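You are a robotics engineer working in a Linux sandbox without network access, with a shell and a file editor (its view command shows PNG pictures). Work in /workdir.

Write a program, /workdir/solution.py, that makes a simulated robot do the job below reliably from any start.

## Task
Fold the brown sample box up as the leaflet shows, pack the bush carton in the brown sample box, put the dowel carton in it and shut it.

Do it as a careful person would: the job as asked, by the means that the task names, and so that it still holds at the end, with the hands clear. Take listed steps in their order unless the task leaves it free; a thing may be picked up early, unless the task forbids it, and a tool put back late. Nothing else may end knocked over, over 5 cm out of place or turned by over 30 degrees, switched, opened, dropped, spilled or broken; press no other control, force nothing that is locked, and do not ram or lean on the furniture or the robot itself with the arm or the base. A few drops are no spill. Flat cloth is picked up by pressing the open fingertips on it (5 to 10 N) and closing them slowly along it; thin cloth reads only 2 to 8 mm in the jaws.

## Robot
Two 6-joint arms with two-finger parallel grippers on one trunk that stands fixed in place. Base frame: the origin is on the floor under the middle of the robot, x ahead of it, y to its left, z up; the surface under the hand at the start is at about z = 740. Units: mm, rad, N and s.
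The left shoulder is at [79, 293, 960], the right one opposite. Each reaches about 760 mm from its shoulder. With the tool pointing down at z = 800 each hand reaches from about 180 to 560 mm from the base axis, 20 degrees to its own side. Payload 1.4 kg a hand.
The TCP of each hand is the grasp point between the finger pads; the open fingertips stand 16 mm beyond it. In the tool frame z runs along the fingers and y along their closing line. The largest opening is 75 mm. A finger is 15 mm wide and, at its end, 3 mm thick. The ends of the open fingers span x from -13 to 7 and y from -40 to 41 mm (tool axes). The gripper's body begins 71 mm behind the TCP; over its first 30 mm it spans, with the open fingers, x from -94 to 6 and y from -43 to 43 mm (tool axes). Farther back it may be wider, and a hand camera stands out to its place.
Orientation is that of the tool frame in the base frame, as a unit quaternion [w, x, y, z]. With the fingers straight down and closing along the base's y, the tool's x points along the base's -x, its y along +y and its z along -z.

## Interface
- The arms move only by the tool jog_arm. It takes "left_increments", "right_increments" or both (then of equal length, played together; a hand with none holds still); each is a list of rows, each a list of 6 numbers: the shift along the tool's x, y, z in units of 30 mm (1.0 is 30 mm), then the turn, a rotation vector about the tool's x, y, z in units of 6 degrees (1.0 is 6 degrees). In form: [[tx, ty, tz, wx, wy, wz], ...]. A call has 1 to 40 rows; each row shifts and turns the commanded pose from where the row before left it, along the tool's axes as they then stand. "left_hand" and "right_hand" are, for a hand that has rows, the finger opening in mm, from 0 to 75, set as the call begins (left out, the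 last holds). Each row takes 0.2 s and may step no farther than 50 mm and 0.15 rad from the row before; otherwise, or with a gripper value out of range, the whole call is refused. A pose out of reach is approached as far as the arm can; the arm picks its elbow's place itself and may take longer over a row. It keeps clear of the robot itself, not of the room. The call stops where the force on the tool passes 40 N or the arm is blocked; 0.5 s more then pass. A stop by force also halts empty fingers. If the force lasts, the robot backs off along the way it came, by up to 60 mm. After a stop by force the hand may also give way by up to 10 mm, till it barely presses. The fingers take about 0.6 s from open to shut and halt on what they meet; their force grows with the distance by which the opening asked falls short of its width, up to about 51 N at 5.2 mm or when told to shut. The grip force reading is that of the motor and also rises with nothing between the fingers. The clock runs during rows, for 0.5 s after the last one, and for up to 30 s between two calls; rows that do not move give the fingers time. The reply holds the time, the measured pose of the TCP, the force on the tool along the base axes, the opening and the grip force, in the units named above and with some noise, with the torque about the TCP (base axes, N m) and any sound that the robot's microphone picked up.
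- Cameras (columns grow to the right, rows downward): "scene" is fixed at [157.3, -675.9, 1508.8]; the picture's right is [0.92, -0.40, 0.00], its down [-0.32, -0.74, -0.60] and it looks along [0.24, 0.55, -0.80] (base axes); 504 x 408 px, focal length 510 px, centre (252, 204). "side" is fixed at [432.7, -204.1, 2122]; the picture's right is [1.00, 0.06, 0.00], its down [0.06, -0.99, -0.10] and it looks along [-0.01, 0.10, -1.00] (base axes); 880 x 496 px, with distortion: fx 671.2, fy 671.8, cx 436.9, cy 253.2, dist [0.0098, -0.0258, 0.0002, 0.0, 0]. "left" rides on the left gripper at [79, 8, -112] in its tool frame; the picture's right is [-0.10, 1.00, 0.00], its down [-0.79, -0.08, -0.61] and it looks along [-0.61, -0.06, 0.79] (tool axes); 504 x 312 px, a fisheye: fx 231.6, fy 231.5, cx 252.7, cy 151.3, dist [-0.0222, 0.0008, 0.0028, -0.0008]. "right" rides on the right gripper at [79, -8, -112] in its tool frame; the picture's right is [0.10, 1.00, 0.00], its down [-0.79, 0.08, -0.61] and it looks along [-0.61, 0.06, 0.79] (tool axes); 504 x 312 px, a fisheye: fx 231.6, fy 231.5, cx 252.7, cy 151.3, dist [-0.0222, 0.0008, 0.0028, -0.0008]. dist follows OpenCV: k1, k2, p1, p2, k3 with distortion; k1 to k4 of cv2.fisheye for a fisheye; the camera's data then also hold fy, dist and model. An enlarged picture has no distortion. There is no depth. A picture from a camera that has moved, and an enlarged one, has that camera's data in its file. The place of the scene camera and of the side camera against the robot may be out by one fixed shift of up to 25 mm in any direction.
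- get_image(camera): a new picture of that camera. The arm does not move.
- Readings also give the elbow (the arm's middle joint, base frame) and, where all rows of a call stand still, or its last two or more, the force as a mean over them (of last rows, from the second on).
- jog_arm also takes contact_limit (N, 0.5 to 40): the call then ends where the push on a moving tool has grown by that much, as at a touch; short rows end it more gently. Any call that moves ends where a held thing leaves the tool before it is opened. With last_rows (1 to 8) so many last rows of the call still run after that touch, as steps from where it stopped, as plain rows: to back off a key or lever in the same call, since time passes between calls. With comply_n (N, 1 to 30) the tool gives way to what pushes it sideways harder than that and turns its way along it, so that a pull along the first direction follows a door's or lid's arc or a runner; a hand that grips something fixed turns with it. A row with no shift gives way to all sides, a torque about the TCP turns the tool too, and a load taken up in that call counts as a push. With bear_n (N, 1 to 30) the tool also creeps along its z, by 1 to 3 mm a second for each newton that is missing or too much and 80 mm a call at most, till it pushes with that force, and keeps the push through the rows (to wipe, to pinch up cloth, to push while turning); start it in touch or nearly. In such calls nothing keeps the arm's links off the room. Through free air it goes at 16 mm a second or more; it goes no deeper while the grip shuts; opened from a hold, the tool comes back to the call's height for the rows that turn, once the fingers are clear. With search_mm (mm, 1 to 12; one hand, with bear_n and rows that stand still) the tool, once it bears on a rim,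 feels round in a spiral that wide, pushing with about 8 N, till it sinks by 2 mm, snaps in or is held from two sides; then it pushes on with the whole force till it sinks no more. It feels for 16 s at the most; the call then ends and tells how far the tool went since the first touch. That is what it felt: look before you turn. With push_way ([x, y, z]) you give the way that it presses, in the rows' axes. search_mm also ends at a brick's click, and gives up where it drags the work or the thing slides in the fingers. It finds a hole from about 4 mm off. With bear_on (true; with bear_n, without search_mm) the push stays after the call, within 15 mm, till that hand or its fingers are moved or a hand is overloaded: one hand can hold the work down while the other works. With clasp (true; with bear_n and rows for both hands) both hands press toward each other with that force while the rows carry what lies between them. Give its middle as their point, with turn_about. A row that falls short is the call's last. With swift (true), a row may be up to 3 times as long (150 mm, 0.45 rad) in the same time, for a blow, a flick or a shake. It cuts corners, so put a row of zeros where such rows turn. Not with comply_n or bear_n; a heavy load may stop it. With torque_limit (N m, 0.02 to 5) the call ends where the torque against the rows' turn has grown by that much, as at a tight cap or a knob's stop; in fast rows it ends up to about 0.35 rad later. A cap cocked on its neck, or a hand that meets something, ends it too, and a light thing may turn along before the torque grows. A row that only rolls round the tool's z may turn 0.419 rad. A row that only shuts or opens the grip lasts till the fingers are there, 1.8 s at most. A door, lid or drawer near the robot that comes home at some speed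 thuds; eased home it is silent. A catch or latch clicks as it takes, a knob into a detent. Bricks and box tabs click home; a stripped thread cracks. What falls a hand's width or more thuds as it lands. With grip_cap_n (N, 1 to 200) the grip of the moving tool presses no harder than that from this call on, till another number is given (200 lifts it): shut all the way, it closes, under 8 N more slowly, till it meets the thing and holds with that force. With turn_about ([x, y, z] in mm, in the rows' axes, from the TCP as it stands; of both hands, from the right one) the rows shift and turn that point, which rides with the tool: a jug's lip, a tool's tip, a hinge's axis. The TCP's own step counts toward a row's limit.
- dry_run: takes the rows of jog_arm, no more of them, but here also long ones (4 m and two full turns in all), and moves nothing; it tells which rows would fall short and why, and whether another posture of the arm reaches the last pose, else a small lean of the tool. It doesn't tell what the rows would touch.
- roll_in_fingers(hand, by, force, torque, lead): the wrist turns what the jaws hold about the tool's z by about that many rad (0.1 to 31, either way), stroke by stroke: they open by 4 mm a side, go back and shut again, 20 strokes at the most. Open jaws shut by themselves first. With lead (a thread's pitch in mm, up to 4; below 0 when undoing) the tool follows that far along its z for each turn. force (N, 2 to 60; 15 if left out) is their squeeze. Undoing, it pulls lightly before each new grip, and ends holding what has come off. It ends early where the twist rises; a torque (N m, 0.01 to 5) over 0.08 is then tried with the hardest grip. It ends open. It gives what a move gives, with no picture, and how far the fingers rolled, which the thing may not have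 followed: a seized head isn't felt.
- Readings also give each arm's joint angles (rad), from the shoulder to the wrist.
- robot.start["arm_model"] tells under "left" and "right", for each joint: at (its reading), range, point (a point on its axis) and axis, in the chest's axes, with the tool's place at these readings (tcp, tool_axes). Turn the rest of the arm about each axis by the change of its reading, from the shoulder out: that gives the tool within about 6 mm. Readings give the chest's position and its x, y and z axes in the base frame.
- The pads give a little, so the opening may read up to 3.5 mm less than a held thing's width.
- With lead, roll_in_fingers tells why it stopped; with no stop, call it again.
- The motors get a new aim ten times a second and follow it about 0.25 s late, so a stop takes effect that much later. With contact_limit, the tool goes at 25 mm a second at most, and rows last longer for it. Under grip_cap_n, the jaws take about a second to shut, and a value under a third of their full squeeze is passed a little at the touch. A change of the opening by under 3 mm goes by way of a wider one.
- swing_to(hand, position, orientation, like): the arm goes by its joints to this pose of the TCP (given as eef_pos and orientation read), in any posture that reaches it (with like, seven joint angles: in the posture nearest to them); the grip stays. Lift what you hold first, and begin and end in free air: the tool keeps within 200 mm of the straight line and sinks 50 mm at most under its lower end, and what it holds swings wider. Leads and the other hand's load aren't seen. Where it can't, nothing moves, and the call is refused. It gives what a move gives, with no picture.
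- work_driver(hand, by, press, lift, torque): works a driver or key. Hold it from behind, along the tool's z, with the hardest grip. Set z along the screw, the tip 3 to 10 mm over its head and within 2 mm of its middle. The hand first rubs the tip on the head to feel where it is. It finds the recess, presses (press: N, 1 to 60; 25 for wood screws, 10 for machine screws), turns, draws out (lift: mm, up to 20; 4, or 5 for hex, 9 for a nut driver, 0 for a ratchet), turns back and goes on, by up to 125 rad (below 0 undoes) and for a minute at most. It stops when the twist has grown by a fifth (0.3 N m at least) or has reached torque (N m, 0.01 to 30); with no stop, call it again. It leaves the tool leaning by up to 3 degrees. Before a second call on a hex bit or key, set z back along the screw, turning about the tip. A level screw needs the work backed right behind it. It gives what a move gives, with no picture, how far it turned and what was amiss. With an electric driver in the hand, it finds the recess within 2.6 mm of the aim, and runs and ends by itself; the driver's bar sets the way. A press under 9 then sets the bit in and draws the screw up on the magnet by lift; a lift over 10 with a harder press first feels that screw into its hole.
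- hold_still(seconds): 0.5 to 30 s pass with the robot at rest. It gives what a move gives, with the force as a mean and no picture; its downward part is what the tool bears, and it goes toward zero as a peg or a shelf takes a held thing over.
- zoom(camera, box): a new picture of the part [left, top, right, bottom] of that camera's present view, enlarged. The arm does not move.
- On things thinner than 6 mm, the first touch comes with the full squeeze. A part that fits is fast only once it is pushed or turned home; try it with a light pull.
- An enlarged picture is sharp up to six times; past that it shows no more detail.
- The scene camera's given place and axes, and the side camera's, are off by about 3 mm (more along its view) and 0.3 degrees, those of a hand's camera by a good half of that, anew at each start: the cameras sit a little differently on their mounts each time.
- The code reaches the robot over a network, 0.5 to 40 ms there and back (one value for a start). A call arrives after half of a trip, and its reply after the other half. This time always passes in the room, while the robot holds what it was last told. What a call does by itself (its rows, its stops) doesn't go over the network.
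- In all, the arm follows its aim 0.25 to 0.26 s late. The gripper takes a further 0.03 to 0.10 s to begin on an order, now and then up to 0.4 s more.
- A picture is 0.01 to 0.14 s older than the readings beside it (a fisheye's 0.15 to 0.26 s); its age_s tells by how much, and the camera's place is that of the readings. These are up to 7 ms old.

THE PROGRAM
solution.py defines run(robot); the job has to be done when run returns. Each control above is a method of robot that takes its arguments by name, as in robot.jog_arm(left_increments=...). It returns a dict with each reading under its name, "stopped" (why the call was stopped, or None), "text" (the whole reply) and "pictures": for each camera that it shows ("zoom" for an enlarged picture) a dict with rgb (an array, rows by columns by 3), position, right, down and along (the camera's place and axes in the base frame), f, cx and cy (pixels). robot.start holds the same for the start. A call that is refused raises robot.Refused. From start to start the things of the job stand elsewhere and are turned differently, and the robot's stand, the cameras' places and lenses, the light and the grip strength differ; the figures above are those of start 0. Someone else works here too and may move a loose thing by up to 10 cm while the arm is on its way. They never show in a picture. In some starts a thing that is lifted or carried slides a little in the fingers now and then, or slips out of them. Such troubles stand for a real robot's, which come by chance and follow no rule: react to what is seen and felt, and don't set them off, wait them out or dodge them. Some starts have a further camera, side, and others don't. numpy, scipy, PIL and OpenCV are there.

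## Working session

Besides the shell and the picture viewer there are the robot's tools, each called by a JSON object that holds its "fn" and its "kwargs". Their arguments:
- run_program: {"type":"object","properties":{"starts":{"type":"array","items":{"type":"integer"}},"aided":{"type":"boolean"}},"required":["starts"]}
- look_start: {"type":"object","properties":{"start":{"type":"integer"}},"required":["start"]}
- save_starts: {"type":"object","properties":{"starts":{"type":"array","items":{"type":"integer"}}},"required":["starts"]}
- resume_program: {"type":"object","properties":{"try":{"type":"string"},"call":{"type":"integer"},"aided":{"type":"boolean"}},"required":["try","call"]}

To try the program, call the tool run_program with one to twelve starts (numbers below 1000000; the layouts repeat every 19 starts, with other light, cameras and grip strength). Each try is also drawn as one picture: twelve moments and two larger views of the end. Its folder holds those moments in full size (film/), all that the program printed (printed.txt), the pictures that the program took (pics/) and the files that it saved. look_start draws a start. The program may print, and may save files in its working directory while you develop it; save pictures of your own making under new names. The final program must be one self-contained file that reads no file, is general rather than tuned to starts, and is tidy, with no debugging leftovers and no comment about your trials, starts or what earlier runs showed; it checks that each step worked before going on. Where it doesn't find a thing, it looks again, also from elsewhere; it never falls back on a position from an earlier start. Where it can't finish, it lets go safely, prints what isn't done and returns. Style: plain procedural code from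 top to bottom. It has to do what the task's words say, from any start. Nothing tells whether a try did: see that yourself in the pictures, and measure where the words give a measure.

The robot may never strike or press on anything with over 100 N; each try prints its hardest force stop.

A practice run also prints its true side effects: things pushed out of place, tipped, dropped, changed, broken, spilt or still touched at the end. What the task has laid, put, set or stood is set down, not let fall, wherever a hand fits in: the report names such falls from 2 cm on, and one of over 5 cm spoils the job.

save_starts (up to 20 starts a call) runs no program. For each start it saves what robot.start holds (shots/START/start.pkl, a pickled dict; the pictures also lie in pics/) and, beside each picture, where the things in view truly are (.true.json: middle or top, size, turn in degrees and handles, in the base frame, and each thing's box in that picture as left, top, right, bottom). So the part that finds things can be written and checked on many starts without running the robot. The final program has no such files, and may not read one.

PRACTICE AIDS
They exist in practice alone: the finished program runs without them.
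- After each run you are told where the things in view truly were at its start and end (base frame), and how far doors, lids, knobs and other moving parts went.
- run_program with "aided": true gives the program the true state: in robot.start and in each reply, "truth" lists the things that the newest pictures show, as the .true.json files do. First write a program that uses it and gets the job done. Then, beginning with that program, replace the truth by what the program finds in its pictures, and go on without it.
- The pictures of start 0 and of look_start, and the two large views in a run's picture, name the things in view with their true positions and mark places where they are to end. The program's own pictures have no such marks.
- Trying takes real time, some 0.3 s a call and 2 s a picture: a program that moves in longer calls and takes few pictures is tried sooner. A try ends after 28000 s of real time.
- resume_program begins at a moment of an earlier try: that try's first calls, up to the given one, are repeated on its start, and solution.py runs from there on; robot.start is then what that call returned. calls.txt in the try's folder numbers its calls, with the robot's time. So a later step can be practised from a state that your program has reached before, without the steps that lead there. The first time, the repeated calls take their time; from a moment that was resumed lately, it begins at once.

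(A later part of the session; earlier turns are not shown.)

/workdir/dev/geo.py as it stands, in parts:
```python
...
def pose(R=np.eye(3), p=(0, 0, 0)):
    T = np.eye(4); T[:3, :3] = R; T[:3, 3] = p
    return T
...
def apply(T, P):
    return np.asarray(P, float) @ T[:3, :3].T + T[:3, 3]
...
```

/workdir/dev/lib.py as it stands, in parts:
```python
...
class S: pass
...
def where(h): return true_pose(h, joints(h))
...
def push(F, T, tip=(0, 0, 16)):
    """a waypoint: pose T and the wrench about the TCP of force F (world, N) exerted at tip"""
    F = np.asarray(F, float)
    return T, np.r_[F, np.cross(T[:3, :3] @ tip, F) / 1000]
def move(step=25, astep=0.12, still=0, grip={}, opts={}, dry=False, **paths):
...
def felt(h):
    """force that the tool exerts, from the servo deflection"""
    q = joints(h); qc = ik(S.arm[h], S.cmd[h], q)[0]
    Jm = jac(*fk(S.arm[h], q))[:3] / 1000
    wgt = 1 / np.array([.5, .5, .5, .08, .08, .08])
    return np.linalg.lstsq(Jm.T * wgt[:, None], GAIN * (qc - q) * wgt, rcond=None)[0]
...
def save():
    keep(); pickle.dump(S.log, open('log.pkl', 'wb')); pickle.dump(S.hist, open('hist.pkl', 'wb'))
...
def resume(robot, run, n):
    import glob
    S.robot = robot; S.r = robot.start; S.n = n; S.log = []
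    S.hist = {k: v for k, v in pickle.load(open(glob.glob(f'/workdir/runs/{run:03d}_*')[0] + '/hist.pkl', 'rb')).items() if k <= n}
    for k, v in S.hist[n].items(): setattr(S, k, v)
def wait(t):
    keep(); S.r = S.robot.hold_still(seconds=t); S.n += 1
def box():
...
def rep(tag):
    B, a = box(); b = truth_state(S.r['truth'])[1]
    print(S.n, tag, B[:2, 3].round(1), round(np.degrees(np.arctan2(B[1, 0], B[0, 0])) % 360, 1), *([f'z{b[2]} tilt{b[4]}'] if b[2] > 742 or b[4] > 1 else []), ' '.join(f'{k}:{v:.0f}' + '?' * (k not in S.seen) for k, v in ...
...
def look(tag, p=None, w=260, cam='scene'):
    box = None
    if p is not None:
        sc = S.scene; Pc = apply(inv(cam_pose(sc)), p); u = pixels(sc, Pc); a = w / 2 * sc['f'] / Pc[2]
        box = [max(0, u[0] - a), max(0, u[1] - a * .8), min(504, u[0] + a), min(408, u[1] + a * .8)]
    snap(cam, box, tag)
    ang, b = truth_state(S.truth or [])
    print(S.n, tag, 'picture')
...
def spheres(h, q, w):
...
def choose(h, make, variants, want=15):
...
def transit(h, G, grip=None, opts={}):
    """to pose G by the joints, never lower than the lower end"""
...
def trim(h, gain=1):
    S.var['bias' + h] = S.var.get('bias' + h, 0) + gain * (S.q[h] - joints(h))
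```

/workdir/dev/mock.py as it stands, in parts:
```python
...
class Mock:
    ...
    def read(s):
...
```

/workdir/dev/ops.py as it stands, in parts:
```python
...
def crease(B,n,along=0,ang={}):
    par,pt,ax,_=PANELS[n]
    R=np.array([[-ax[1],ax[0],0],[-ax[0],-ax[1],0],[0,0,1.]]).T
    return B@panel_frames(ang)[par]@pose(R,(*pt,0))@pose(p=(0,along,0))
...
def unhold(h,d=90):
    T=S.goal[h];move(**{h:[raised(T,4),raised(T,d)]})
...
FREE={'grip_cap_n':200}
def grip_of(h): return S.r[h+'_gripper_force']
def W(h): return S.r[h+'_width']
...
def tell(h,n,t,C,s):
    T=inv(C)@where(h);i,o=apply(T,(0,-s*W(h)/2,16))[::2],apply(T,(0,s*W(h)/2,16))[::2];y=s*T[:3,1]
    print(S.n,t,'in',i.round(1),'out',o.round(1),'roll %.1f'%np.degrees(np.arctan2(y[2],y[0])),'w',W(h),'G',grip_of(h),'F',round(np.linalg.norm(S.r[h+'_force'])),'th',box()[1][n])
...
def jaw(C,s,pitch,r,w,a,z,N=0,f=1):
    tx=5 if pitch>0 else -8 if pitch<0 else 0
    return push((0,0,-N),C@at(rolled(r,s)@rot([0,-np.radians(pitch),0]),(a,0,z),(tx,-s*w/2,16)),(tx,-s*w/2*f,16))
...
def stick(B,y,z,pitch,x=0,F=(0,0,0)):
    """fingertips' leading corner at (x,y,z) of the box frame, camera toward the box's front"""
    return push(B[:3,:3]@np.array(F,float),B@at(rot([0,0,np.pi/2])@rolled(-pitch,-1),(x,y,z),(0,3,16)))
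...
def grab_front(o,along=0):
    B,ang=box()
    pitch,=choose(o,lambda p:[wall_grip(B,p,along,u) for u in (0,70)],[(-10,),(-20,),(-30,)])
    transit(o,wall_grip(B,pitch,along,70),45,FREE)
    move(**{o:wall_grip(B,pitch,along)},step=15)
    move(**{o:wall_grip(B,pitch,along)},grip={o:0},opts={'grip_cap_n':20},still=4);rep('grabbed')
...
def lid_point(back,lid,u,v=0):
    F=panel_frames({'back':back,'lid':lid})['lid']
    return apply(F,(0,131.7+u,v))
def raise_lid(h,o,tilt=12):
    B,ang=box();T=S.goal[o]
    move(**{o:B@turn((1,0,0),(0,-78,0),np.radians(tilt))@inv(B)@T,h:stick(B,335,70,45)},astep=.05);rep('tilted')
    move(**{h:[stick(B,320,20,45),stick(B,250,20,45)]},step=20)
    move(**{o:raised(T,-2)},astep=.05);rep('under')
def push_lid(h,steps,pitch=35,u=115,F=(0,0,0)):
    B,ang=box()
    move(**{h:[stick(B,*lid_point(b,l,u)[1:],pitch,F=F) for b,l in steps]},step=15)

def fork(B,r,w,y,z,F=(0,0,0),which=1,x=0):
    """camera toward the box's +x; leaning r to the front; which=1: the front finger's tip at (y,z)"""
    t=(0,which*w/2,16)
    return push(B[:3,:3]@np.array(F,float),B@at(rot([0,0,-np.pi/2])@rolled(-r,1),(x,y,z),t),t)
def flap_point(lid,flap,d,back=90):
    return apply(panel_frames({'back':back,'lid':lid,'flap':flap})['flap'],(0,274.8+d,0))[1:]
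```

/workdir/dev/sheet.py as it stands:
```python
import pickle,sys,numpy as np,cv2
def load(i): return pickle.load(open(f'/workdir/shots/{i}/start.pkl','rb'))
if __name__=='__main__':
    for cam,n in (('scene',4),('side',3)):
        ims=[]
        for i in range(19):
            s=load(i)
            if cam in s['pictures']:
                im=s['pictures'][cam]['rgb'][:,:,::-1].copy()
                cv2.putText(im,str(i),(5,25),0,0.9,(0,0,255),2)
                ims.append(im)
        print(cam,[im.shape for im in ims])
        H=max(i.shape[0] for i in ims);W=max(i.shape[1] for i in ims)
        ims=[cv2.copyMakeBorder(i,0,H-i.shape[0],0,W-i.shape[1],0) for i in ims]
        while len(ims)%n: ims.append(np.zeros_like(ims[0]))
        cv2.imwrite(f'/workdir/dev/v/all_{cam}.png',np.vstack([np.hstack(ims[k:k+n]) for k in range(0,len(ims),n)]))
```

```bash
cd /workdir
grep -n -i "easel\|leaflet" -r shots/0/pics/*.true.json | cut -c1-200 | head; grep -v "^truly" runs/055_start0/printed.txt | cut -c1-150 | sed -n 1,200p | grep -n -E "wing|choose|over|pinch|lifted|rolled" | tail -40; ls dev/*.npy dev/*.pkl
```

```text
15:232 lifted in [5.7 4.9] out [38.7 28.7] roll 35.8 w 40.6 G 14.1 F 10 th 38.3
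16:233 lifted in [4.5 4.6] out [26.4 34.8] roll 54.1 w 37.3 G 0.0 F 10 th 16.3
18:choose right ((62, 'body'), (55, 0, 0, -1))
26:243 lifted in [9.3 4.5] out [45.7 11.7] roll 11.1 w 37.1 G 20.0 F 15 th 27.4
27:244 lifted in [7.4 5.7] out [41.7 19.3] roll 21.7 w 36.9 G 20.0 F 16 th 38.3
28:245 lifted in [5.7 7.5] out [35.4 29.4] roll 36.4 w 36.9 G 19.5 F 15 th 53.2
29:246 lifted in [4.  9.1] out [25.  38.3] roll 54.3 w 36.0 G 14.8 F 12 th 71.7
31:choose right ((21, 'body'), (55, 0, -220, 1))
36:255 lifted in [2.1 0.1] out [42.8  7.5] roll 10.3 w 41.3 G 15.1 F 17 th 14.3
37:256 lifted in [0.9 0.5] out [39.4 15.4] roll 21.1 w 41.2 G 14.5 F 15 th 25.1
38:257 lifted in [0.8 1.8] out [34.  26.2] roll 36.3 w 41.2 G 14.7 F 13 th 39.8
39:258 lifted in [4.4 2.1] out [26.3 33.6] roll 55.3 w 38.4 G 0.1 F 9 th 22.2
40:261 let go [396.4 -23.1] 175.0 wing-:22 flap:31 w 0.0 70.3
41:choose right ((23, 'body'), (55, 0, -220, 1))
48:267 lifted in [1.1 0.4] out [39.1  7.3] roll 10.3 w 38.7 G 19.4 F 17 th 37.9
49:268 lifted in [-0.4  0.7] out [35.6 14.6] roll 21.1 w 38.6 G 18.5 F 16 th 49.1
50:269 lifted in [-0.6  0.8] out [30.7 23.5] roll 36.0 w 38.6 G 18.9 F 17 th 63.9
51:270 lifted in [4.  1.8] out [23.7 30.2] roll 55.2 w 34.6 G 0.2 F 12 th 40.6
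52:273 let go [403.3 -23.7] 174.7 wing-:41 w 0.0 69.5
53:choose right ((20, 'body'), (65, -15, -220, -1))
54:276 pinch in [-17.5  11.1] out [10.7 10.7] roll -0.8 w 28.2 G 1.6 F 6 th 47.3
55:277 over in [-18.2   6.8] out [-15.8  11.8] roll 64.7 w 5.6 G 18.9 F 24 th 147.5
56:281 let go [401.1 -21.2] 174.4 wing-:87 w 0.0 45.1
57:choose right ((9, 'body'), (55, 0, 220, 1))
61:286 lifted in [4.2 1.9] out [47.8 10. ] roll 10.5 w 44.3 G 13.8 F 17 th 14.1
62:287 lifted in [3.4 2.1] out [44.3 18. ] roll 21.2 w 43.9 G 11.6 F 14 th 24.8
63:288 lifted in [2.1 2.5] out [37.3 28.3] roll 36.2 w 43.6 G 10.0 F 12 th 39.9
65:289 lifted in [2. 3.] out [26.4 36.4] roll 53.9 w 41.3 G 0.2 F 8 th 21.9
67:292 let go [400.2 -22. ] 173.7 wing+:22 wing-:85 w 0.0 70.2
68:choose right ((10, 'joint3'), (55, -15, 235, 1))
76:299 lifted in [2.9 6.8] out [38.4 13. ] roll 9.9 w 36.0 G 19.9 F 16 th 37.0
77:300 lifted in [1.1 7.6] out [34.6 20.3] roll 20.7 w 35.8 G 18.4 F 17 th 48.2
78:301 lifted in [-1.1  7.7] out [27.6 28.4] roll 35.8 w 35.4 G 17.1 F 14 th 63.5
79:302 lifted in [-3.8  8.2] out [16.9 36. ] roll 53.4 w 34.7 G 13.6 F 12 th 81.7
80:305 let go [399.4 -23. ] 172.9 wing+:46 w 0.0 69.5
81:choose right ((7, 'joint3'), (60, -15, 220, -1))
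82:308 pinch in [-5.1 14. ] out [18.  14.6] roll 1.3 w 23.1 G 2.4 F 3 th 52.9
85:309 over in [-18.1  11. ] out [-16.7  13.3] roll 59.6 w 2.6 G 17.3 F 1 th 148.2
86:313 let go [400.2 -26.2] 172.9 wing+:87 flap:12 w 0.0 44.5
87:choose left ((112, 'joint3'), (-10,))
dev/cal0.pkl
dev/cal_0.pkl
dev/coll.pkl
dev/true_poses.npy
```

```bash
cd /workdir; grep -v "^truly" runs/055_start0/printed.txt | cut -c1-260 | sed -n '62,66p;81,88p'; cd dev; python3 - <<'E'
from ops import *
import glob,sheet
hs=pickle.load(open('../runs/055_start0/hist.pkl','rb'))
st=sheet.load(0)
for k,v in hs[309].items(): setattr(S,k,v)
for n in (289,302,309,277):
    q=hs[n]['q']['right'];na,p,r=spheres('right',q,20)
    print(n,q.round(2),[(a,p[i].round(),r[i]) for i,a in enumerate(na) if a=='wrist' or (a=='forearm' and i<len(na)-13)])
print(S.arm['right']['range'].round(2))
E
```

```text
287 lifted in [3.4 2.1] out [44.3 18. ] roll 21.2 w 43.9 G 11.6 F 14 th 24.8
288 lifted in [2.1 2.5] out [37.3 28.3] roll 36.2 w 43.6 G 10.0 F 12 th 39.9
   [289] ['the right forearm leant on something, up to 5 N']
289 lifted in [2. 3.] out [26.4 36.4] roll 53.9 w 41.3 G 0.2 F 8 th 21.9
   [291] ['the right forearm leant on something, up to 5 N']
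choose right ((7, 'joint3'), (60, -15, 220, -1))
308 pinch in [-5.1 14. ] out [18.  14.6] roll 1.3 w 23.1 G 2.4 F 3 th 52.9
   [309] ['the right forearm leant on something, up to 13 N', 'stopped in row 14 (right hand): the arm was blocked; the commanded pose is now the measured one']
STOP 309 stopped in row 14 (right hand): the arm was blocked; the commanded pose is now the measured one
309 over in [-18.1  11. ] out [-16.7  13.3] roll 59.6 w 2.6 G 17.3 F 1 th 148.2
313 let go [400.2 -26.2] 172.9 wing+:87 flap:12 w 0.0 44.5
choose left ((112, 'joint3'), (-10,))
316 grabbed [400.  -26.9] 172.9 inner:99 w 9.0 44.5
289 [ 0.26  1.04  1.56  1.41  1.24 -1.34] [('wrist', array([ 453., -194.,  842.]), np.float64(42.0)), ('wrist', array([ 464., -191.,  867.]), np.float64(42.0)), ('wrist', array([ 475., -188.,  893.]), np.float64(42.0)), ('wrist', array([ 487., -185.,  918.]), np.float64(42.0)), ('forearm', array([ 487., -185.,  918.]), np.float64(34.0)), ('forearm', array([ 465., -191.,  940.]), np.float64(34.0))]
302 [ 0.33  1.08  1.56  1.44  1.43 -1.3 ] [('wrist', array([ 441., -170.,  830.]), np.float64(42.0)), ('wrist', array([ 453., -166.,  854.]), np.float64(42.0)), ('wrist', array([ 465., -162.,  879.]), np.float64(42.0)), ('wrist', array([ 478., -157.,  904.]), np.float64(42.0)), ('forearm', array([ 478., -157.,  904.]), np.float64(34.0)), ('forearm', array([ 457., -165.,  926.]), np.float64(34.0))]
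309 [-0.1   1.15  1.54  1.44  1.22  1.6 ] [('wrist', array([ 455., -331.,  806.]), np.float64(42.0)), ('wrist', array([ 469., -332.,  830.]), np.float64(42.0)), ('wrist', array([ 484., -333.,  854.]), np.float64(42.0)), ('wrist', array([ 498., -334.,  878.]), np.float64(42.0)), ('forearm', array([ 498., -334.,  878.]), np.float64(34.0)), ('forearm', array([ 477., -332.,  902.]), np.float64(34.0))]
277 [ 0.54  0.92  2.52 -1.3   2.35 -1.17] [('wrist', array([ 333., -141.,  855.]), np.float64(42.0)), ('wrist', array([ 309., -155.,  858.]), np.float64(42.0)), ('wrist', array([ 285., -170.,  862.]), np.float64(42.0)), ('wrist', array([ 261., -184.,  865.]), np.float64(42.0)), ('forearm', array([ 261., -184.,  865.]), np.float64(34.0)), ('forearm', array([ 262., -183.,  897.]), np.float64(34.0))]
[[-2.58  3.02]
 [-1.54  2.06]
 [ 0.03  3.05]
 [-1.54  1.54]
 [ 0.03  3.11]
 [-2.06  2.06]]
```

View /workdir/dev/v/all_side.png

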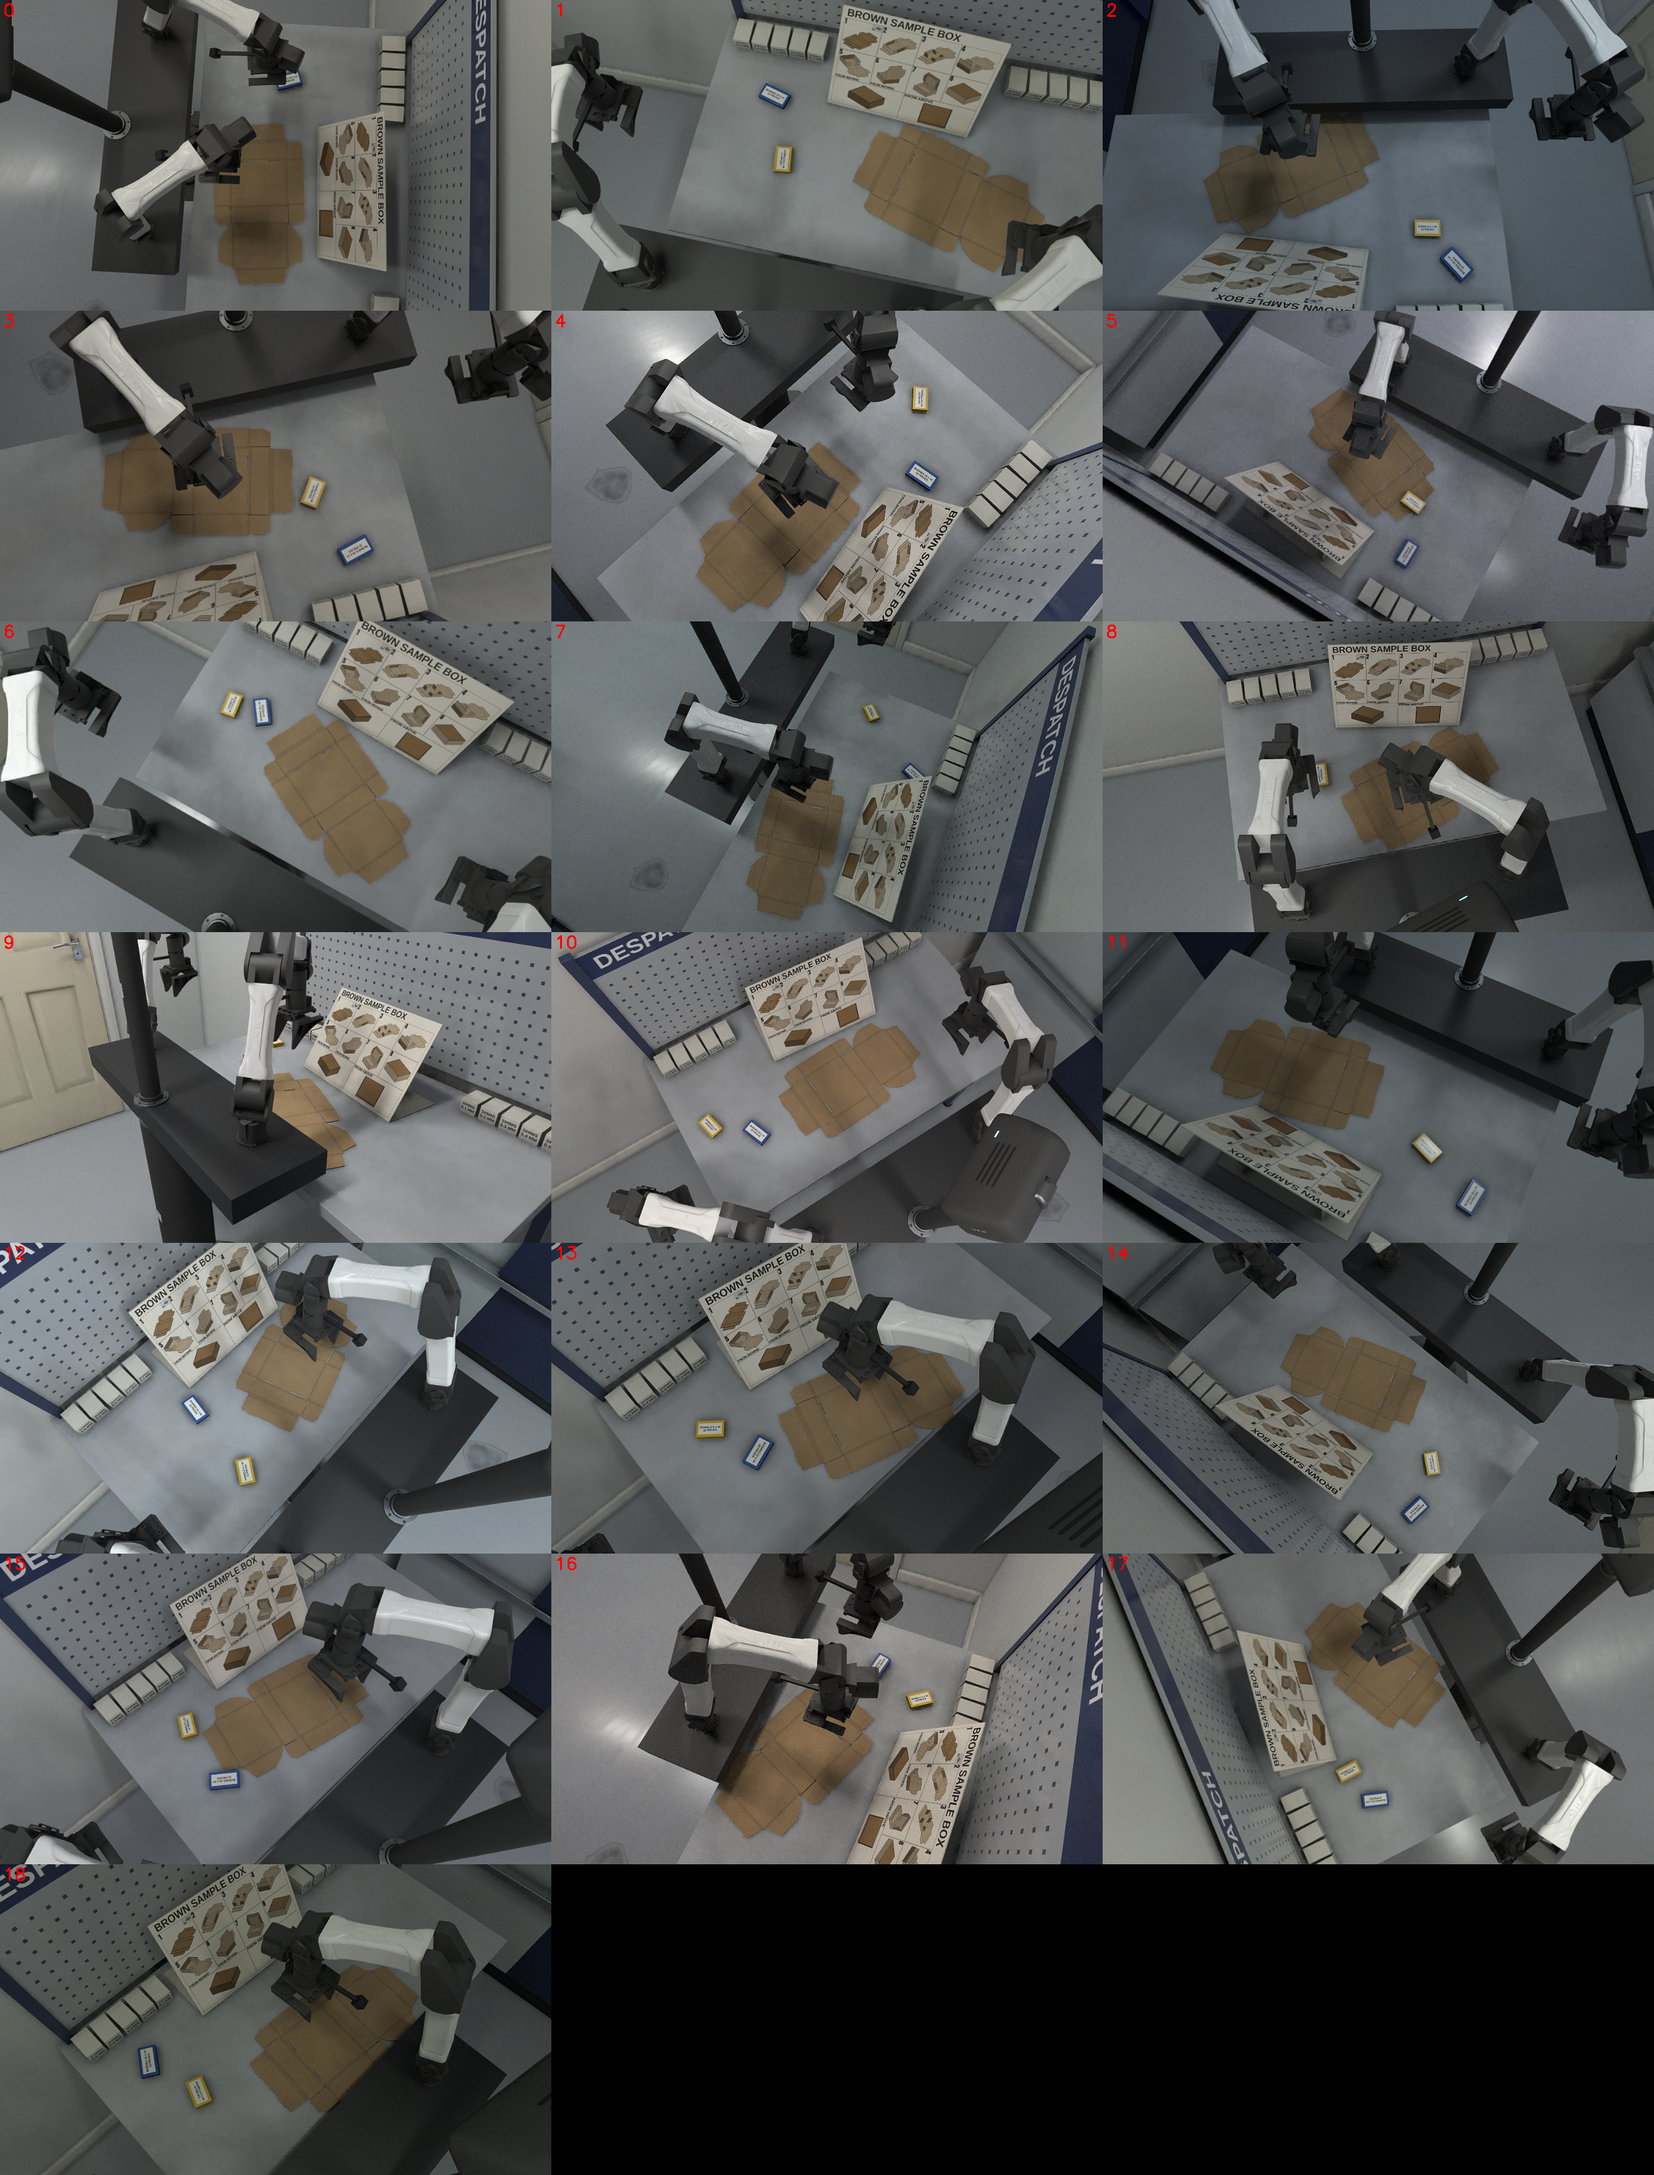

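```bash
cd /workdir/dev
cat >> ops.py <<'E'
def bend_pass(h,n,variants,width,target,dwell=3):
    B,ang=box();t0=np.radians(ang[n]);span=width*np.cos(t0)+1.5*np.sin(t0);a=-min(26,75-span-8)
    def path(top,pitch,along,s):
        C=crease(B,n,along,ang)
        return [jaw(C,s,pitch,top,30,a,0,12),jaw(C,s,pitch,0,75,a,75),jaw(C,s,pitch,0,75,a,0,14),jaw(C,s,pitch,25,60,a,0,14)]
    top,pitch,along,s=choose(h,path,variants,8)
    C=crease(B,n,along,ang)
    def A(*v,**k): return jaw(C,s,pitch,*v,**k)
    def inner(): return apply(inv(C)@where(h),(0,-s*W(h)/2,16))
    def say(t): tell(h,n,t,C,s)
    transit(h,A(0,75,a,75)[0],75,FREE)
    move(**{h:[A(0,75,a,8),A(0,75,a,1,14)]},step=15);say('down')
    z=inner()[2]+.5;w=span-a-1
    for k in range(4):
        move(**{h:A(0,w,a,z,14)},grip={h:w},still=1);say('grip')
        if grip_of(h)>3: break
        w-=3.2
    w0=w
    for r in (12,22,32,top):
        t=np.radians(r);d=np.arcsin(min(.9,np.sin(t0)-a/width*np.sin(t)))
        m=w0+width*np.cos(d)-a*np.cos(t)-(span-a)
        if m<w-2 or grip_of(h)<6: w=min(m,w-3.2)
        move(**{h:A(r,w+1,a,z+1,14)},astep=.06,grip={h:w});say('roll')
    t=np.radians(top);d=np.radians(target-top)
    for k in range(8):
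        p=inner();end=width*np.cos(d)+1.5*np.sin(d)-p[0]*np.cos(t)-(p[2]-z+1.5)*np.sin(t)
        if w<end+2.5: break
        w=min(w-3.2,max(end,w-9))
        move(**{h:A(top,w,a,z+1,14)},grip={h:w});say('close')
    wait(dwell);say('wait')
    move(**{h:A(top,75,a,z+1,4)},grip={h:75},still=1)
    move(**{h:[A(top,75,a,8),A(top*.5,75,a-5,20),A(0,75,a-8,80)]});rep('let go')
def tuck(h,o):
    def say(t):
        B1,a=box();p=apply(inv(B1)@where(o),(0,W(o)/2,16))[1:];q=apply(inv(B1)@where(h),(0,0,16))[1:]
        rep(f'{t} L{p.round()} F{felt(o).round()} R{q.round()}')
    B,ang=box()
    move(left=[fork(B,50,30,-150,60),fork(B,25,45,-140,170)],right=stick(B,*lid_point(90,55,85)[1:],45));say('away')
    B,ang=box();f0=ang['flap']
    y,z=flap_point(55,f0,25)
    move(left=fork(B,25,45,y-3,z+15),grip={o:45})
    move(left=fork(B,25,45,*flap_point(57,f0+7,25),F=(0,0,-1.5)),step=8);say('on flap')
    move(right=stick(B,70,150,45))
    B,ang=box()
    transit(h,fork(B,-18,0,95,90)[0])
    move(right=fork(B,-18,0,84,14),step=15,still=1)
    move(right=[fork(B,-18,0,81,6),fork(B,-18,0,81,1,F=(0,0,-14))],step=5);say('stop')
    B=B@pose(p=(0,apply(inv(B)@where(h),(0,0,16))[1]-80,0))
    def go(l,f,N):
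        p=flap_point(l,f,25);r=np.array([76.5,56.7])-p;r/=np.linalg.norm(r)
        move(left=fork(B,25,45,*p,F=(0,N*r[0]+r[1],N*r[1]-r[0])),step=8);trim(o,.8);say(f'{l},{f} {p.round()}')
    for l,f,N in ((58,f0+8,1),(59,70,3),(60,82,5),(61,94,6.5),(62,105,7.5),(64,105,7.5),(67,105,7.5),(70,105,7.5),(73,105,7.5),(76,103,7)): go(l,f,N)
    look('in');S.var['B']=B
def lid_up(h,o):
    grab_front(o)
    transit(h,stick(box()[0],335,90,45)[0],0)
    raise_lid(h,o)
    push_lid(h,[(t,0) for t in (25,35,45)],45,u=125)
    push_lid(h,[(t,0) for t in (55,65,75)],45)
    push_lid(h,[(85,0),(90,5)],40)
    push_lid(h,[(90,12)],35);rep('lid12')
    B,ang=box()
    move(left=fork(B,0,30,-78,32),grip={o:30},opts=FREE,still=1)
    move(left=[fork(B,20,30,-78,48),fork(B,50,30,-78,50)],astep=.08);rep('rolled')
    for l,p in ((25,35),(40,30),(55,25)):
        push_lid(h,[(90,l)],p,u=100)
    rep('lid55')
E
cat > ../solution.py <<'E'
import sys; sys.path.insert(0,'/workdir/dev')
from ops import *
def run(robot):
  try:
    resume(robot,56,324)
    h='right';o='left'
    V=[(40,p,a,s) for p in (0,15,25,-15) for a,s in ((30,1),(-30,-1))]
    bend_pass(h,'flap',V,46.7,92)
    lid_up(h,o)
    tuck(h,o)
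  finally: save()
E
python3 mock.py "(400.2,-26.2,172.9)" "{}" | grep -v -E "^[0-9]+ "
```

```text
choose right ((31, 'body'), (40, 0, -30, -1))
choose left ((112, 'joint3'), (-10,))
mock done
```

{"fn": "resume_program", "kwargs": {"try": "056_start0", "call": 324, "aided": true}}

```text
start 0: the program ran to its end; ended at 811 s after 47 calls; force stops 0; side effects: sample box lid is still touched; sample box back is still touched; picture: runs/059_start0/film.png
truly, at the start (base frame, mm): brown sample box middle [389.0, -144.0, 741.0], turned -175.0 degrees; bush carton middle [468.0, 199.0, 748.0], turned 18.0 degrees; brown sample box inside top [389.0, -146.0, 743.0], turned -175.0 degrees; dowel carton middle [366.0, 298.0, 748.0], turned -1.0 degrees; brown sample box inner wall middle [376.0, 21.0, 741.0], turned to -0.0 degrees (shut 90.0, open 0.0); brown sample box wall top middle [378.0, -10.0, 741.0], turned to -0.0 degrees (shut 90.0, open 0.0); brown sample box right side middle [270.0, -154.0, 741.0], turned to -0.0 degrees (shut 90.0, open 0.0); brown sample box right front ear middle [262.0, -52.0, 741.0], turned to -0.0 degrees (shut 90.0, open 0.0); brown sample box front wall middle [381.0, -40.0, 741.0], turned to -0.0 degrees (shut 90.0, open 0.0); brown sample box right back ear middle [279.0, -256.0, 741.0], turned to 0.0 degrees (shut 90.0, open 0.0); brown sample box left front ear middle [499.0, -32.0, 741.0], turned to -0.0 degrees (shut 90.0, open 0.0); brown sample box back wall middle [398.0, -248.0, 741.0], turned to -0.0 degrees (shut 90.0, open 0.0); brown sample box left side middle [508.0, -135.0, 741.0], turned to -0.0 degrees (shut 90.0, open 0.0); brown sample box right lid wing middle [298.0, -359.0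, 741.0], turned to 0.0 degrees (shut 90.0, open 0.0); brown sample box lid middle [406.0, -347.0, 741.0], turned to 0.0 degrees (shut 90.0, open 0.0); brown sample box left back ear middle [516.0, -237.0, 741.0], turned to 0.0 degrees (shut 90.0, open 0.0)
truly, at the end (base frame, mm): brown sample box middle [408.0, -13.0, 741.0], turned 173.0 degrees; bush carton middle [482.0, 285.0, 748.0], turned -1.0 degrees; brown sample box inside top [408.0, -15.0, 743.0], turned 173.0 degrees; dowel carton middle [366.0, 298.0, 748.0], turned -1.0 degrees; brown sample box back wall middle [399.0, -89.0, 769.0], turned to 89.7 degrees (shut 90.0, open 0.0); brown sample box wall top middle [417.0, 60.0, 797.0], turned to 78.5 degrees (shut 90.0, open 0.0); brown sample box lid flap middle [418.0, 74.0, 800.0], turned to 26.2 degrees (shut 90.0, open 0.0); brown sample box lid middle [408.0, -18.0, 802.0], turned to 85.6 degrees (shut 90.0, open 0.0); brown sample box left back ear middle [462.0, -93.0, 770.0], turned to 89.6 degrees (shut 90.0, open 0.0); brown sample box right back ear middle [338.0, -79.0, 770.0], turned to 89.6 degrees (shut 90.0, open 0.0); brown sample box inner wall middle [416.0, 56.0, 771.0], turned to 100.6 degrees (shut 90.0, open 0.0); brown sample box front wall middle [417.0, 63.0, 769.0], turned to 89.6 degrees (shut 90.0, open 0.0); brown sample box left lid wing middle [495.0, -23.0, 782.0], turned to 87.9 degrees (shut 90.0, open 0.0); brown sample box right lid wing middle [321.0, -3.0, 782.0], turned to 87.9 degrees (shut 90.0, open 0.0); brown sample box left side middle [500.0, -24.0, 769.0], turned to 89.0 degrees (shut 90.0, open 0.0); brown sample box right side middle [317.0, -2.0, 769.0], turned to 89.0 degrees (shut 90.0, open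 0.0)
truly, parts that move: brown sample box inner wall turns from 90 (shut) to 0 (open) degrees: -0 at the start, -0 to 100.6 on the way, 100.6 at the end; brown sample box wall top turns from 90 (shut) to 0 (open) degrees: -0 at the start, -0 to 80.8 on the way, 78.5 at the end; brown sample box right side turns from 90 (shut) to 0 (open) degrees: -0 at the start, -0 to 89 on the way, 89 at the end; brown sample box right front ear turns from 90 (shut) to 0 (open) degrees: -0 at the start, -0 to -0 on the way, -0 at the end; brown sample box front wall turns from 90 (shut) to 0 (open) degrees: -0 at the start, -0 to 90.4 on the way, 89.6 at the end; brown sample box right back ear turns from 90 (shut) to 0 (open) degrees: 0 at the start, 0 to 90 on the way, 89.6 at the end; brown sample box left front ear turns from 90 (shut) to 0 (open) degrees: -0 at the start, -0 to -0 on the way, -0 at the end; brown sample box back wall turns from 90 (shut) to 0 (open) degrees: -0 at the start, -2.2 to 90.5 on the way, 89.7 at the end
ip in [-18.9   0.8] out [46.6  1.4] roll 0.5 w 65.5 G 0.0 F 17 th 20.5
328 grip in [-18.6   0.8] out [46.1  1.9] roll 1.0 w 64.7 G 12.0 F 17 th 21.3
329 roll in [-17.4   1.8] out [40.8 15.2] roll 13.0 w 59.7 G 0.1 F 15 th 39.2
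330 roll in [-17.4   2.2] out [34.6 24. ] roll 22.8 w 56.4 G 0.1 F 15 th 51.2
331 roll in [-16.9   2.6] out [26.7 30.9] roll 32.9 w 51.9 G 0.1 F 15 th 58.0
332 roll in [-16.3   2.6] out [19.5 33.8] roll 41.2 w 47.5 G 0.1 F 14 th 61.8
333 close in [-14.1   4.2] out [16.3 31.4] roll 41.7 w 40.8 G 16.6 F 16 th 56.4
334 close in [-13.9   4.8] out [15.9 31.3] roll 41.8 w 39.9 G 16.4 F 16 th 56.9
335 wait in [-14.    4.9] out [15.7 31.5] roll 41.9 w 39.9 G 15.9 F 16 th 57.1
337 let go [402.8 -13.1] 172.5 bear+:87 flap:26 w 0.0 74.9
choose left ((115, 'joint3'), (-10,))
340 grabbed [402.7 -13.9] 172.4 inner:100 w 9.0 74.9
342 tilted [403.5 -11.6] 172.6 z756.0 tilt11 back:-2 w 9.0 0.0
344 under [404.4 -11.2] 172.8 top:80 back:9 lid:8 flap:33 w 9.0 0.0
348 lid12 [404.6  -8.2] 172.8 bear+:90 bear-:90 back:90 lid:10 flap:25 w 9.0 0.0
350 rolled [405.8 -10.8] 171.8 z747.0 tilt4 top:78 inner:101 lid:6 w 30.2 0.0
353 lid55 [408.8  -7. ] 173.1 lid:52 wing-:87 w 30.2 0.0
354 away L[-132.  170.] F[-0.  1.  1.] R[  6. 108.] [409.4  -5.4] 173.2 lid:54 w 30.0 0.0
356 on flap L[-70. 137.] F[-0. -0. -1.] R[  6. 107.] [409.  -6.] 173.2 lid:56 flap:30 w 45.0 0.0
360 stop L[-71. 136.] F[-0. -0. -1.] R[86. -3.] [409.   -6.6] 173.4  w 45.0 0.0
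361 58,33.0 [-70. 134.] L[-70. 133.] F[-0. -1. -1.] R[82. -3.] [408.  -11.2] 173.3 lid:58 w 45.0 0.0
362 59,70 [-67. 116.] L[-62. 120.] F[-0. -3. -3.] R[80. -3.] [408. -13.] 173.2 lid:63 flap:32 w 45.1 0.0
363 60,82 [-64. 109.] L[-56. 108.] F[-1. -3. -2.] R[80. -3.] [408. -13.] 173.2 lid:69 flap:28 w 45.1 0.0
364 61,94 [-61. 104.] L[-53. 107.] F[-1. -3. -2.] R[80. -3.] [408. -13.] 173.2 flap:26 w 45.2 0.0
365 62,105 [-57. 100.] L[-54. 101.] F[-1. -4. -3.] R[80. -3.] [408. -13.] 173.2 lid:72 w 45.2 0.0
366 64,105 [-58.  95.] L[-56.  97.] F[-1. -4. -3.] R[80. -3.] [408. -13.] 173.2 lid:74 w 45.2 0.0
367 67,105 [-60.  88.] L[-59.  88.] F[-1. -4. -2.] R[80. -3.] [408. -13.] 173.2 lid:77 w 45.2 0.0
368 70,105 [-62.  81.] L[-60.  82.] F[-1. -4. -2.] R[80. -3.] [408.  -12.8] 173.3 lid:80 w 45.2 0.0
369 73,105 [-63.  74.] L[-61.  75.] F[-0. -4. -2.] R[80. -3.] [408.  -12.8] 173.3 lid:83 wing+:88 wing-:88 w 45.2 0.0
370 76,103 [-64.  66.] L[-62.  67.] F[-0. -3. -2.] R[80. -3.] [408.  -12.8] 173.3 lid:86 w 45.1 0.0
371 in picture
```

```bash
cd /workdir/dev; python3 - <<'E'
s=open('ops.py').read()
i=s.index("    w0=w\n    for r in (12,22,32,top)");j=s.index("    wait(dwell);say('wait')\n    move(**{h:A(top,75,a,z+1,4)}")
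s=s[:i]+'''    w=W(h)-1;w0=w
    def end(r): return w0-(span-a)+width*np.cos(np.radians(target-r))-(a+3)*np.cos(np.radians(r))
    for r in np.linspace(0,top,7)[1:]:
        w-=3.5
        move(**{h:A(r,w+1,a,z+1,15)},astep=.06,grip={h:w});say('roll')
        if w<end(r)+2: break
    top=r
    while w>end(top)+2.5:
        w=min(w-3.2,max(end(top),w-9))
        move(**{h:A(top,w,a,z+1,15)},grip={h:w});say('close')
'''+s[j:]
open('ops.py','w').write(s)
E
sed -i 's/resume(robot,56,324)/resume(robot,56,335)/' ../solution.py; python3 mock.py "(400.2,-26.2,172.9)" "{}" | grep -v -E "^[0-9]+ "
```

```text
choose right ((31, 'body'), (40, 0, -30, -1))
choose left ((112, 'joint3'), (-10,))
mock done
```

{"fn": "resume_program", "kwargs": {"try": "056_start0", "call": 335, "aided": true}}

```text
start 0: the program ran to its end; ended at 830 s after 47 calls; force stops 0; side effects: sample box lid is still touched; sample box flap is still touched; sample box back is still touched; picture: runs/060_start0/film.png
truly, at the start (base frame, mm): brown sample box middle [389.0, -144.0, 741.0], turned -175.0 degrees; bush carton middle [468.0, 199.0, 748.0], turned 18.0 degrees; brown sample box inside top [389.0, -146.0, 743.0], turned -175.0 degrees; dowel carton middle [366.0, 298.0, 748.0], turned -1.0 degrees; brown sample box inner wall middle [376.0, 21.0, 741.0], turned to -0.0 degrees (shut 90.0, open 0.0); brown sample box wall top middle [378.0, -10.0, 741.0], turned to -0.0 degrees (shut 90.0, open 0.0); brown sample box right side middle [270.0, -154.0, 741.0], turned to -0.0 degrees (shut 90.0, open 0.0); brown sample box right front ear middle [262.0, -52.0, 741.0], turned to -0.0 degrees (shut 90.0, open 0.0); brown sample box front wall middle [381.0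, -40.0, 741.0], turned to -0.0 degrees (shut 90.0, open 0.0); brown sample box right back ear middle [279.0, -256.0, 741.0], turned to 0.0 degrees (shut 90.0, open 0.0); brown sample box left front ear middle [499.0, -32.0, 741.0], turned to -0.0 degrees (shut 90.0, open 0.0); brown sample box back wall middle [398.0, -248.0, 741.0], turned to -0.0 degrees (shut 90.0, open 0.0); brown sample box left side middle [508.0, -135.0, 741.0], turned to -0.0 degrees (shut 90.0, open 0.0); brown sample box right lid wing middle [298.0, -359.0, 741.0], turned to 0.0 degrees (shut 90.0, open 0.0); brown sample box lid middle [406.0, -347.0, 741.0], turned to 0.0 degrees (shut 90.0, open 0.0); brown sample box left back ear middle [516.0, -237.0, 741.0], turned to 0.0 degrees (shut 90.0, open 0.0)
truly, at the end (base frame, mm): brown sample box middle [414.0, -17.0, 741.0], turned 174.0 degrees; bush carton middle [482.0, 285.0, 748.0], turned -1.0 degrees; brown sample box inside top [414.0, -19.0, 743.0], turned 174.0 degrees; dowel carton middle [366.0, 298.0, 748.0], turned -1.0 degrees; brown sample box back wall middle [406.0, -93.0, 769.0], turned to 89.5 degrees (shut 90.0, open 0.0); brown sample box lid flap middle [421.0, 45.0, 818.0], turned to 99.1 degrees (shut 90.0, open 0.0); brown sample box wall top middle [422.0, 56.0, 797.0], turned to 78.1 degrees (shut 90.0, open 0.0); brown sample box lid middle [413.0, -26.0, 818.0], turned to 72.6 degrees (shut 90.0, open 0.0); brown sample box right back ear middle [344.0, -83.0, 770.0], turned to 89.6 degrees (shut 90.0, open 0.0); brown sample box left back ear middle [469.0, -97.0, 770.0], turned to 89.6 degrees (shut 90.0, open 0.0); brown sample box inner wall middle [422.0, 52.0, 771.0], turned to 101.0 degrees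 (shut 90.0, open 0.0); brown sample box front wall middle [422.0, 59.0, 769.0], turned to 89.6 degrees (shut 90.0, open 0.0); brown sample box right lid wing middle [327.0, -7.0, 800.0], turned to 87.4 degrees (shut 90.0, open 0.0); brown sample box left lid wing middle [502.0, -26.0, 800.0], turned to 87.4 degrees (shut 90.0, open 0.0); brown sample box right side middle [323.0, -7.0, 769.0], turned to 88.8 degrees (shut 90.0, open 0.0); brown sample box left side middle [506.0, -27.0, 769.0], turned to 88.8 degrees (shut 90.0, open 0.0)
truly, parts that move: brown sample box inner wall turns from 90 (shut) to 0 (open) degrees: -0 at the start, -0 to 101 on the way, 101 at the end; brown sample box wall top turns from 90 (shut) to 0 (open) degrees: -0 at the start, -0 to 80.8 on the way, 78.1 at the end; brown sample box right side turns from 90 (shut) to 0 (open) degrees: -0 at the start, -0 to 88.8 on the way, 88.8 at the end; brown sample box right front ear turns from 90 (shut) to 0 (open) degrees: -0 at the start, -0 to -0 on the way, -0 at the end; brown sample box front wall turns from 90 (shut) to 0 (open) degrees: -0 at the start, -0 to 90.4 on the way, 89.6 at the end; brown sample box right back ear turns from 90 (shut) to 0 (open) degrees: 0 at the start, 0 to 90 on the way, 89.6 at the end; brown sample box left front ear turns from 90 (shut) to 0 (open) degrees: -0 at the start, -0 to -0 on the way, -0 at the end; brown sample box back wall turns from 90 (shut) to 0 (open) degrees: -0 at the start, -3.6 to 90.5 on the way, 89.5 at the end
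[-22.9   0.9] out [42.5  1.1] roll 0.2 w 65.4 G 0.0 F 16 th 31.5
339 grip in [-22.7   0.8] out [41.3  1.3] roll 0.5 w 64.0 G 8.5 F 16 th 32.4
340 roll in [-20.8   1. ] out [37.5  8.6] roll 7.4 w 58.8 G 0.2 F 18 th 43.9
341 roll in [-20.1   1.6] out [33.9 15.1] roll 14.1 w 55.6 G 0.1 F 18 th 53.3
342 roll in [-19.9   2. ] out [28.9 20.8] roll 21.0 w 52.3 G 0.1 F 14 th 62.5
343 roll in [-19.6   1.9] out [23.5 24.7] roll 27.8 w 48.8 G 0.1 F 15 th 70.4
344 roll in [-18.7   2.5] out [18.6 28. ] roll 34.4 w 45.2 G 0.0 F 14 th 77.1
345 roll in [-12.7   2.7] out [17.8 31. ] roll 42.8 w 41.6 G 0.0 F 15 th 69.4
346 wait in [-12.8   2.8] out [17.7 31.1] roll 42.8 w 41.6 G 0.0 F 15 th 69.3
348 let go [401.9 -16.9] 172.4 bear+:87 flap:38 w 0.0 74.6
choose left ((114, 'joint3'), (-10,))
351 grabbed [401.9 -17.1] 172.4 inner:100 w 9.1 74.6
353 tilted [402.2 -15.4] 172.4 z756.0 tilt11 back:-2 w 9.1 0.0
355 under [402.6 -15. ] 172.3 top:80 back:8 lid:7 flap:44 w 9.1 0.0
359 lid12 [402.6 -12.8] 172.1 bear+:90 bear-:90 inner:101 back:90 lid:10 flap:38 w 9.0 0.0
361 rolled [408.  -16.2] 171.1 z747.0 tilt4 top:78 lid:6 w 30.2 0.0
364 lid55 [413. -13.] 173.8 lid:52 wing-:87 w 30.2 0.0
365 away L[-132.  169.] F[0. 0. 1.] R[  7. 108.] [414.2 -11. ] 173.7 lid:54 w 30.0 0.0
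367 on flap L[-70. 131.] F[ 0. -1. -2.] R[  7. 107.] [414.2 -11. ] 173.7 lid:55 flap:44 w 45.0 0.0
371 stop L[-71. 131.] F[-0. -1. -2.] R[86. -3.] [414.2 -11. ] 173.7  w 45.0 0.0
372 58,45.6 [-70. 128.] L[-71. 128.] F[-0. -1. -2.] R[82. -3.] [414.2 -15.6] 173.9 lid:56 flap:45 w 45.1 0.0
373 59,70 [-67. 116.] L[-66. 118.] F[-0. -3. -3.] R[80. -3.] [414. -17.] 173.8 lid:58 flap:63 w 45.2 0.0
374 60,82 [-64. 109.] L[-61. 110.] F[-0. -5. -3.] R[80. -3.] [414. -17.] 173.8 flap:82 w 45.2 0.0
375 61,94 [-61. 104.] L[-54. 105.] F[-1. -5. -3.] R[80. -3.] [414. -17.] 173.8 flap:100 w 45.2 0.0
376 62,105 [-57. 100.] L[-47.  99.] F[-1. -4. -2.] R[80. -3.] [414. -17.] 173.8 lid:54 flap:112 w 45.2 0.0
377 64,105 [-58.  95.] L[-49.  98.] F[-1. -3. -2.] R[80. -3.] [414. -17.] 173.8  w 45.2 0.0
378 67,105 [-60.  88.] L[-53.  93.] F[-0. -2. -2.] R[80. -3.] [414. -17.] 173.8 lid:58 flap:110 w 45.4 0.0
379 70,105 [-62.  81.] L[-57.  84.] F[-0. -2. -2.] R[80. -3.] [414. -17.] 173.8 lid:63 flap:106 w 45.2 0.0
380 73,105 [-63.  74.] L[-60.  76.] F[-0. -2. -3.] R[80. -3.] [414. -17.] 173.8 lid:67 flap:104 w 45.4 0.0
381 76,103 [-64.  66.] L[-65.  68.] F[-0. -1. -3.] R[80. -3.] [414. -17.] 173.8 lid:73 flap:99 w 45.4 0.0
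382 in picture
```

```bash
cd /workdir; head -14 runs/060_start0/printed.txt | cut -c1-150; tail -3 runs/060_start0/calls.txt | cut -c1-100; grep -E "^ *33[56] " runs/060_start0/calls.txt | cut -c1-100
```

```text
choose right ((29, 'body'), (40, 0, -30, -1))
337 down in [-23.4   0.5] out [51.1  1.4] roll 0.7 w 74.5 G 0.2 F 17 th 31.5
338 grip in [-22.9   0.9] out [42.5  1.1] roll 0.2 w 65.4 G 0.0 F 16 th 31.5
339 grip in [-22.7   0.8] out [41.3  1.3] roll 0.5 w 64.0 G 8.5 F 16 th 32.4
340 roll in [-20.8   1. ] out [37.5  8.6] roll 7.4 w 58.8 G 0.2 F 18 th 43.9
341 roll in [-20.1   1.6] out [33.9 15.1] roll 14.1 w 55.6 G 0.1 F 18 th 53.3
342 roll in [-19.9   2. ] out [28.9 20.8] roll 21.0 w 52.3 G 0.1 F 14 th 62.5
343 roll in [-19.6   1.9] out [23.5 24.7] roll 27.8 w 48.8 G 0.1 F 15 th 70.4
344 roll in [-18.7   2.5] out [18.6 28. ] roll 34.4 w 45.2 G 0.0 F 14 th 77.1
345 roll in [-12.7   2.7] out [17.8 31. ] roll 42.8 w 41.6 G 0.0 F 15 th 69.4
346 wait in [-12.8   2.8] out [17.7 31.1] roll 42.8 w 41.6 G 0.0 F 15 th 69.3
348 let go [401.9 -16.9] 172.4 bear+:87 flap:38 w 0.0 74.6
choose left ((114, 'joint3'), (-10,))
351 grabbed [401.9 -17.1] 172.4 inner:100 w 9.1 74.6
380 829.0 s jog_arm
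381 829.7 s jog_arm
382 829.7 s get_image
335 761.0 s jog_arm
336 761.8 s jog_arm
```

```bash
cd /workdir/dev; cat > ../solution.py <<'E'
import sys; sys.path.insert(0,'/workdir/dev')
from ops import *
def run(robot):
  try:
    resume(robot,60,382)
    h='right';o='left';B=S.var['B']
    def say(t):
        B1,a=box();p=apply(inv(B1)@where(o),(0,-W(o)/2,16))[1:]
        rep(f'{t} U{p.round()} F{felt(o).round()}')
    S.var['biasleft']=0;S.goal[o]=where(o);S.push[o]=push(felt(o),where(o),(0,22,16))[1]
    for r,y,z,F in ((20,-26,81,(0,2,-3)),(12,-30,75,(0,1,-4)),(5,-34,68,(0,0,-5)),(0,-38,62,(0,0,-6)),(-5,-40,58,(0,0,-10))):
        move(left=fork(B,r,45,y,z,F,-1),step=6,astep=.06);say(r)
    wait(5);say('wait')
    unhold(h);say('right off')
    move(left=fork(B,-5,45,-40,59,(0,0,-2),-1));say('light')
    move(left=fork(B,-5,45,-40,66,(0,0,0),-1),step=3);say('66')
    move(left=fork(B,-5,45,-40,140,(0,0,0),-1),step=10);say('off')
    wait(10);say('10s');wait(20);say('30s')
    look('end',B[:3,3])
  finally: save()
E
python3 mock.py "(414,-17,173.8)" "{}" | grep -v -E "^[0-9]+ "
```

```text
  JOINT 392 left [0.61 1.   0.66 1.52 1.63 0.4 ]
mock done
```

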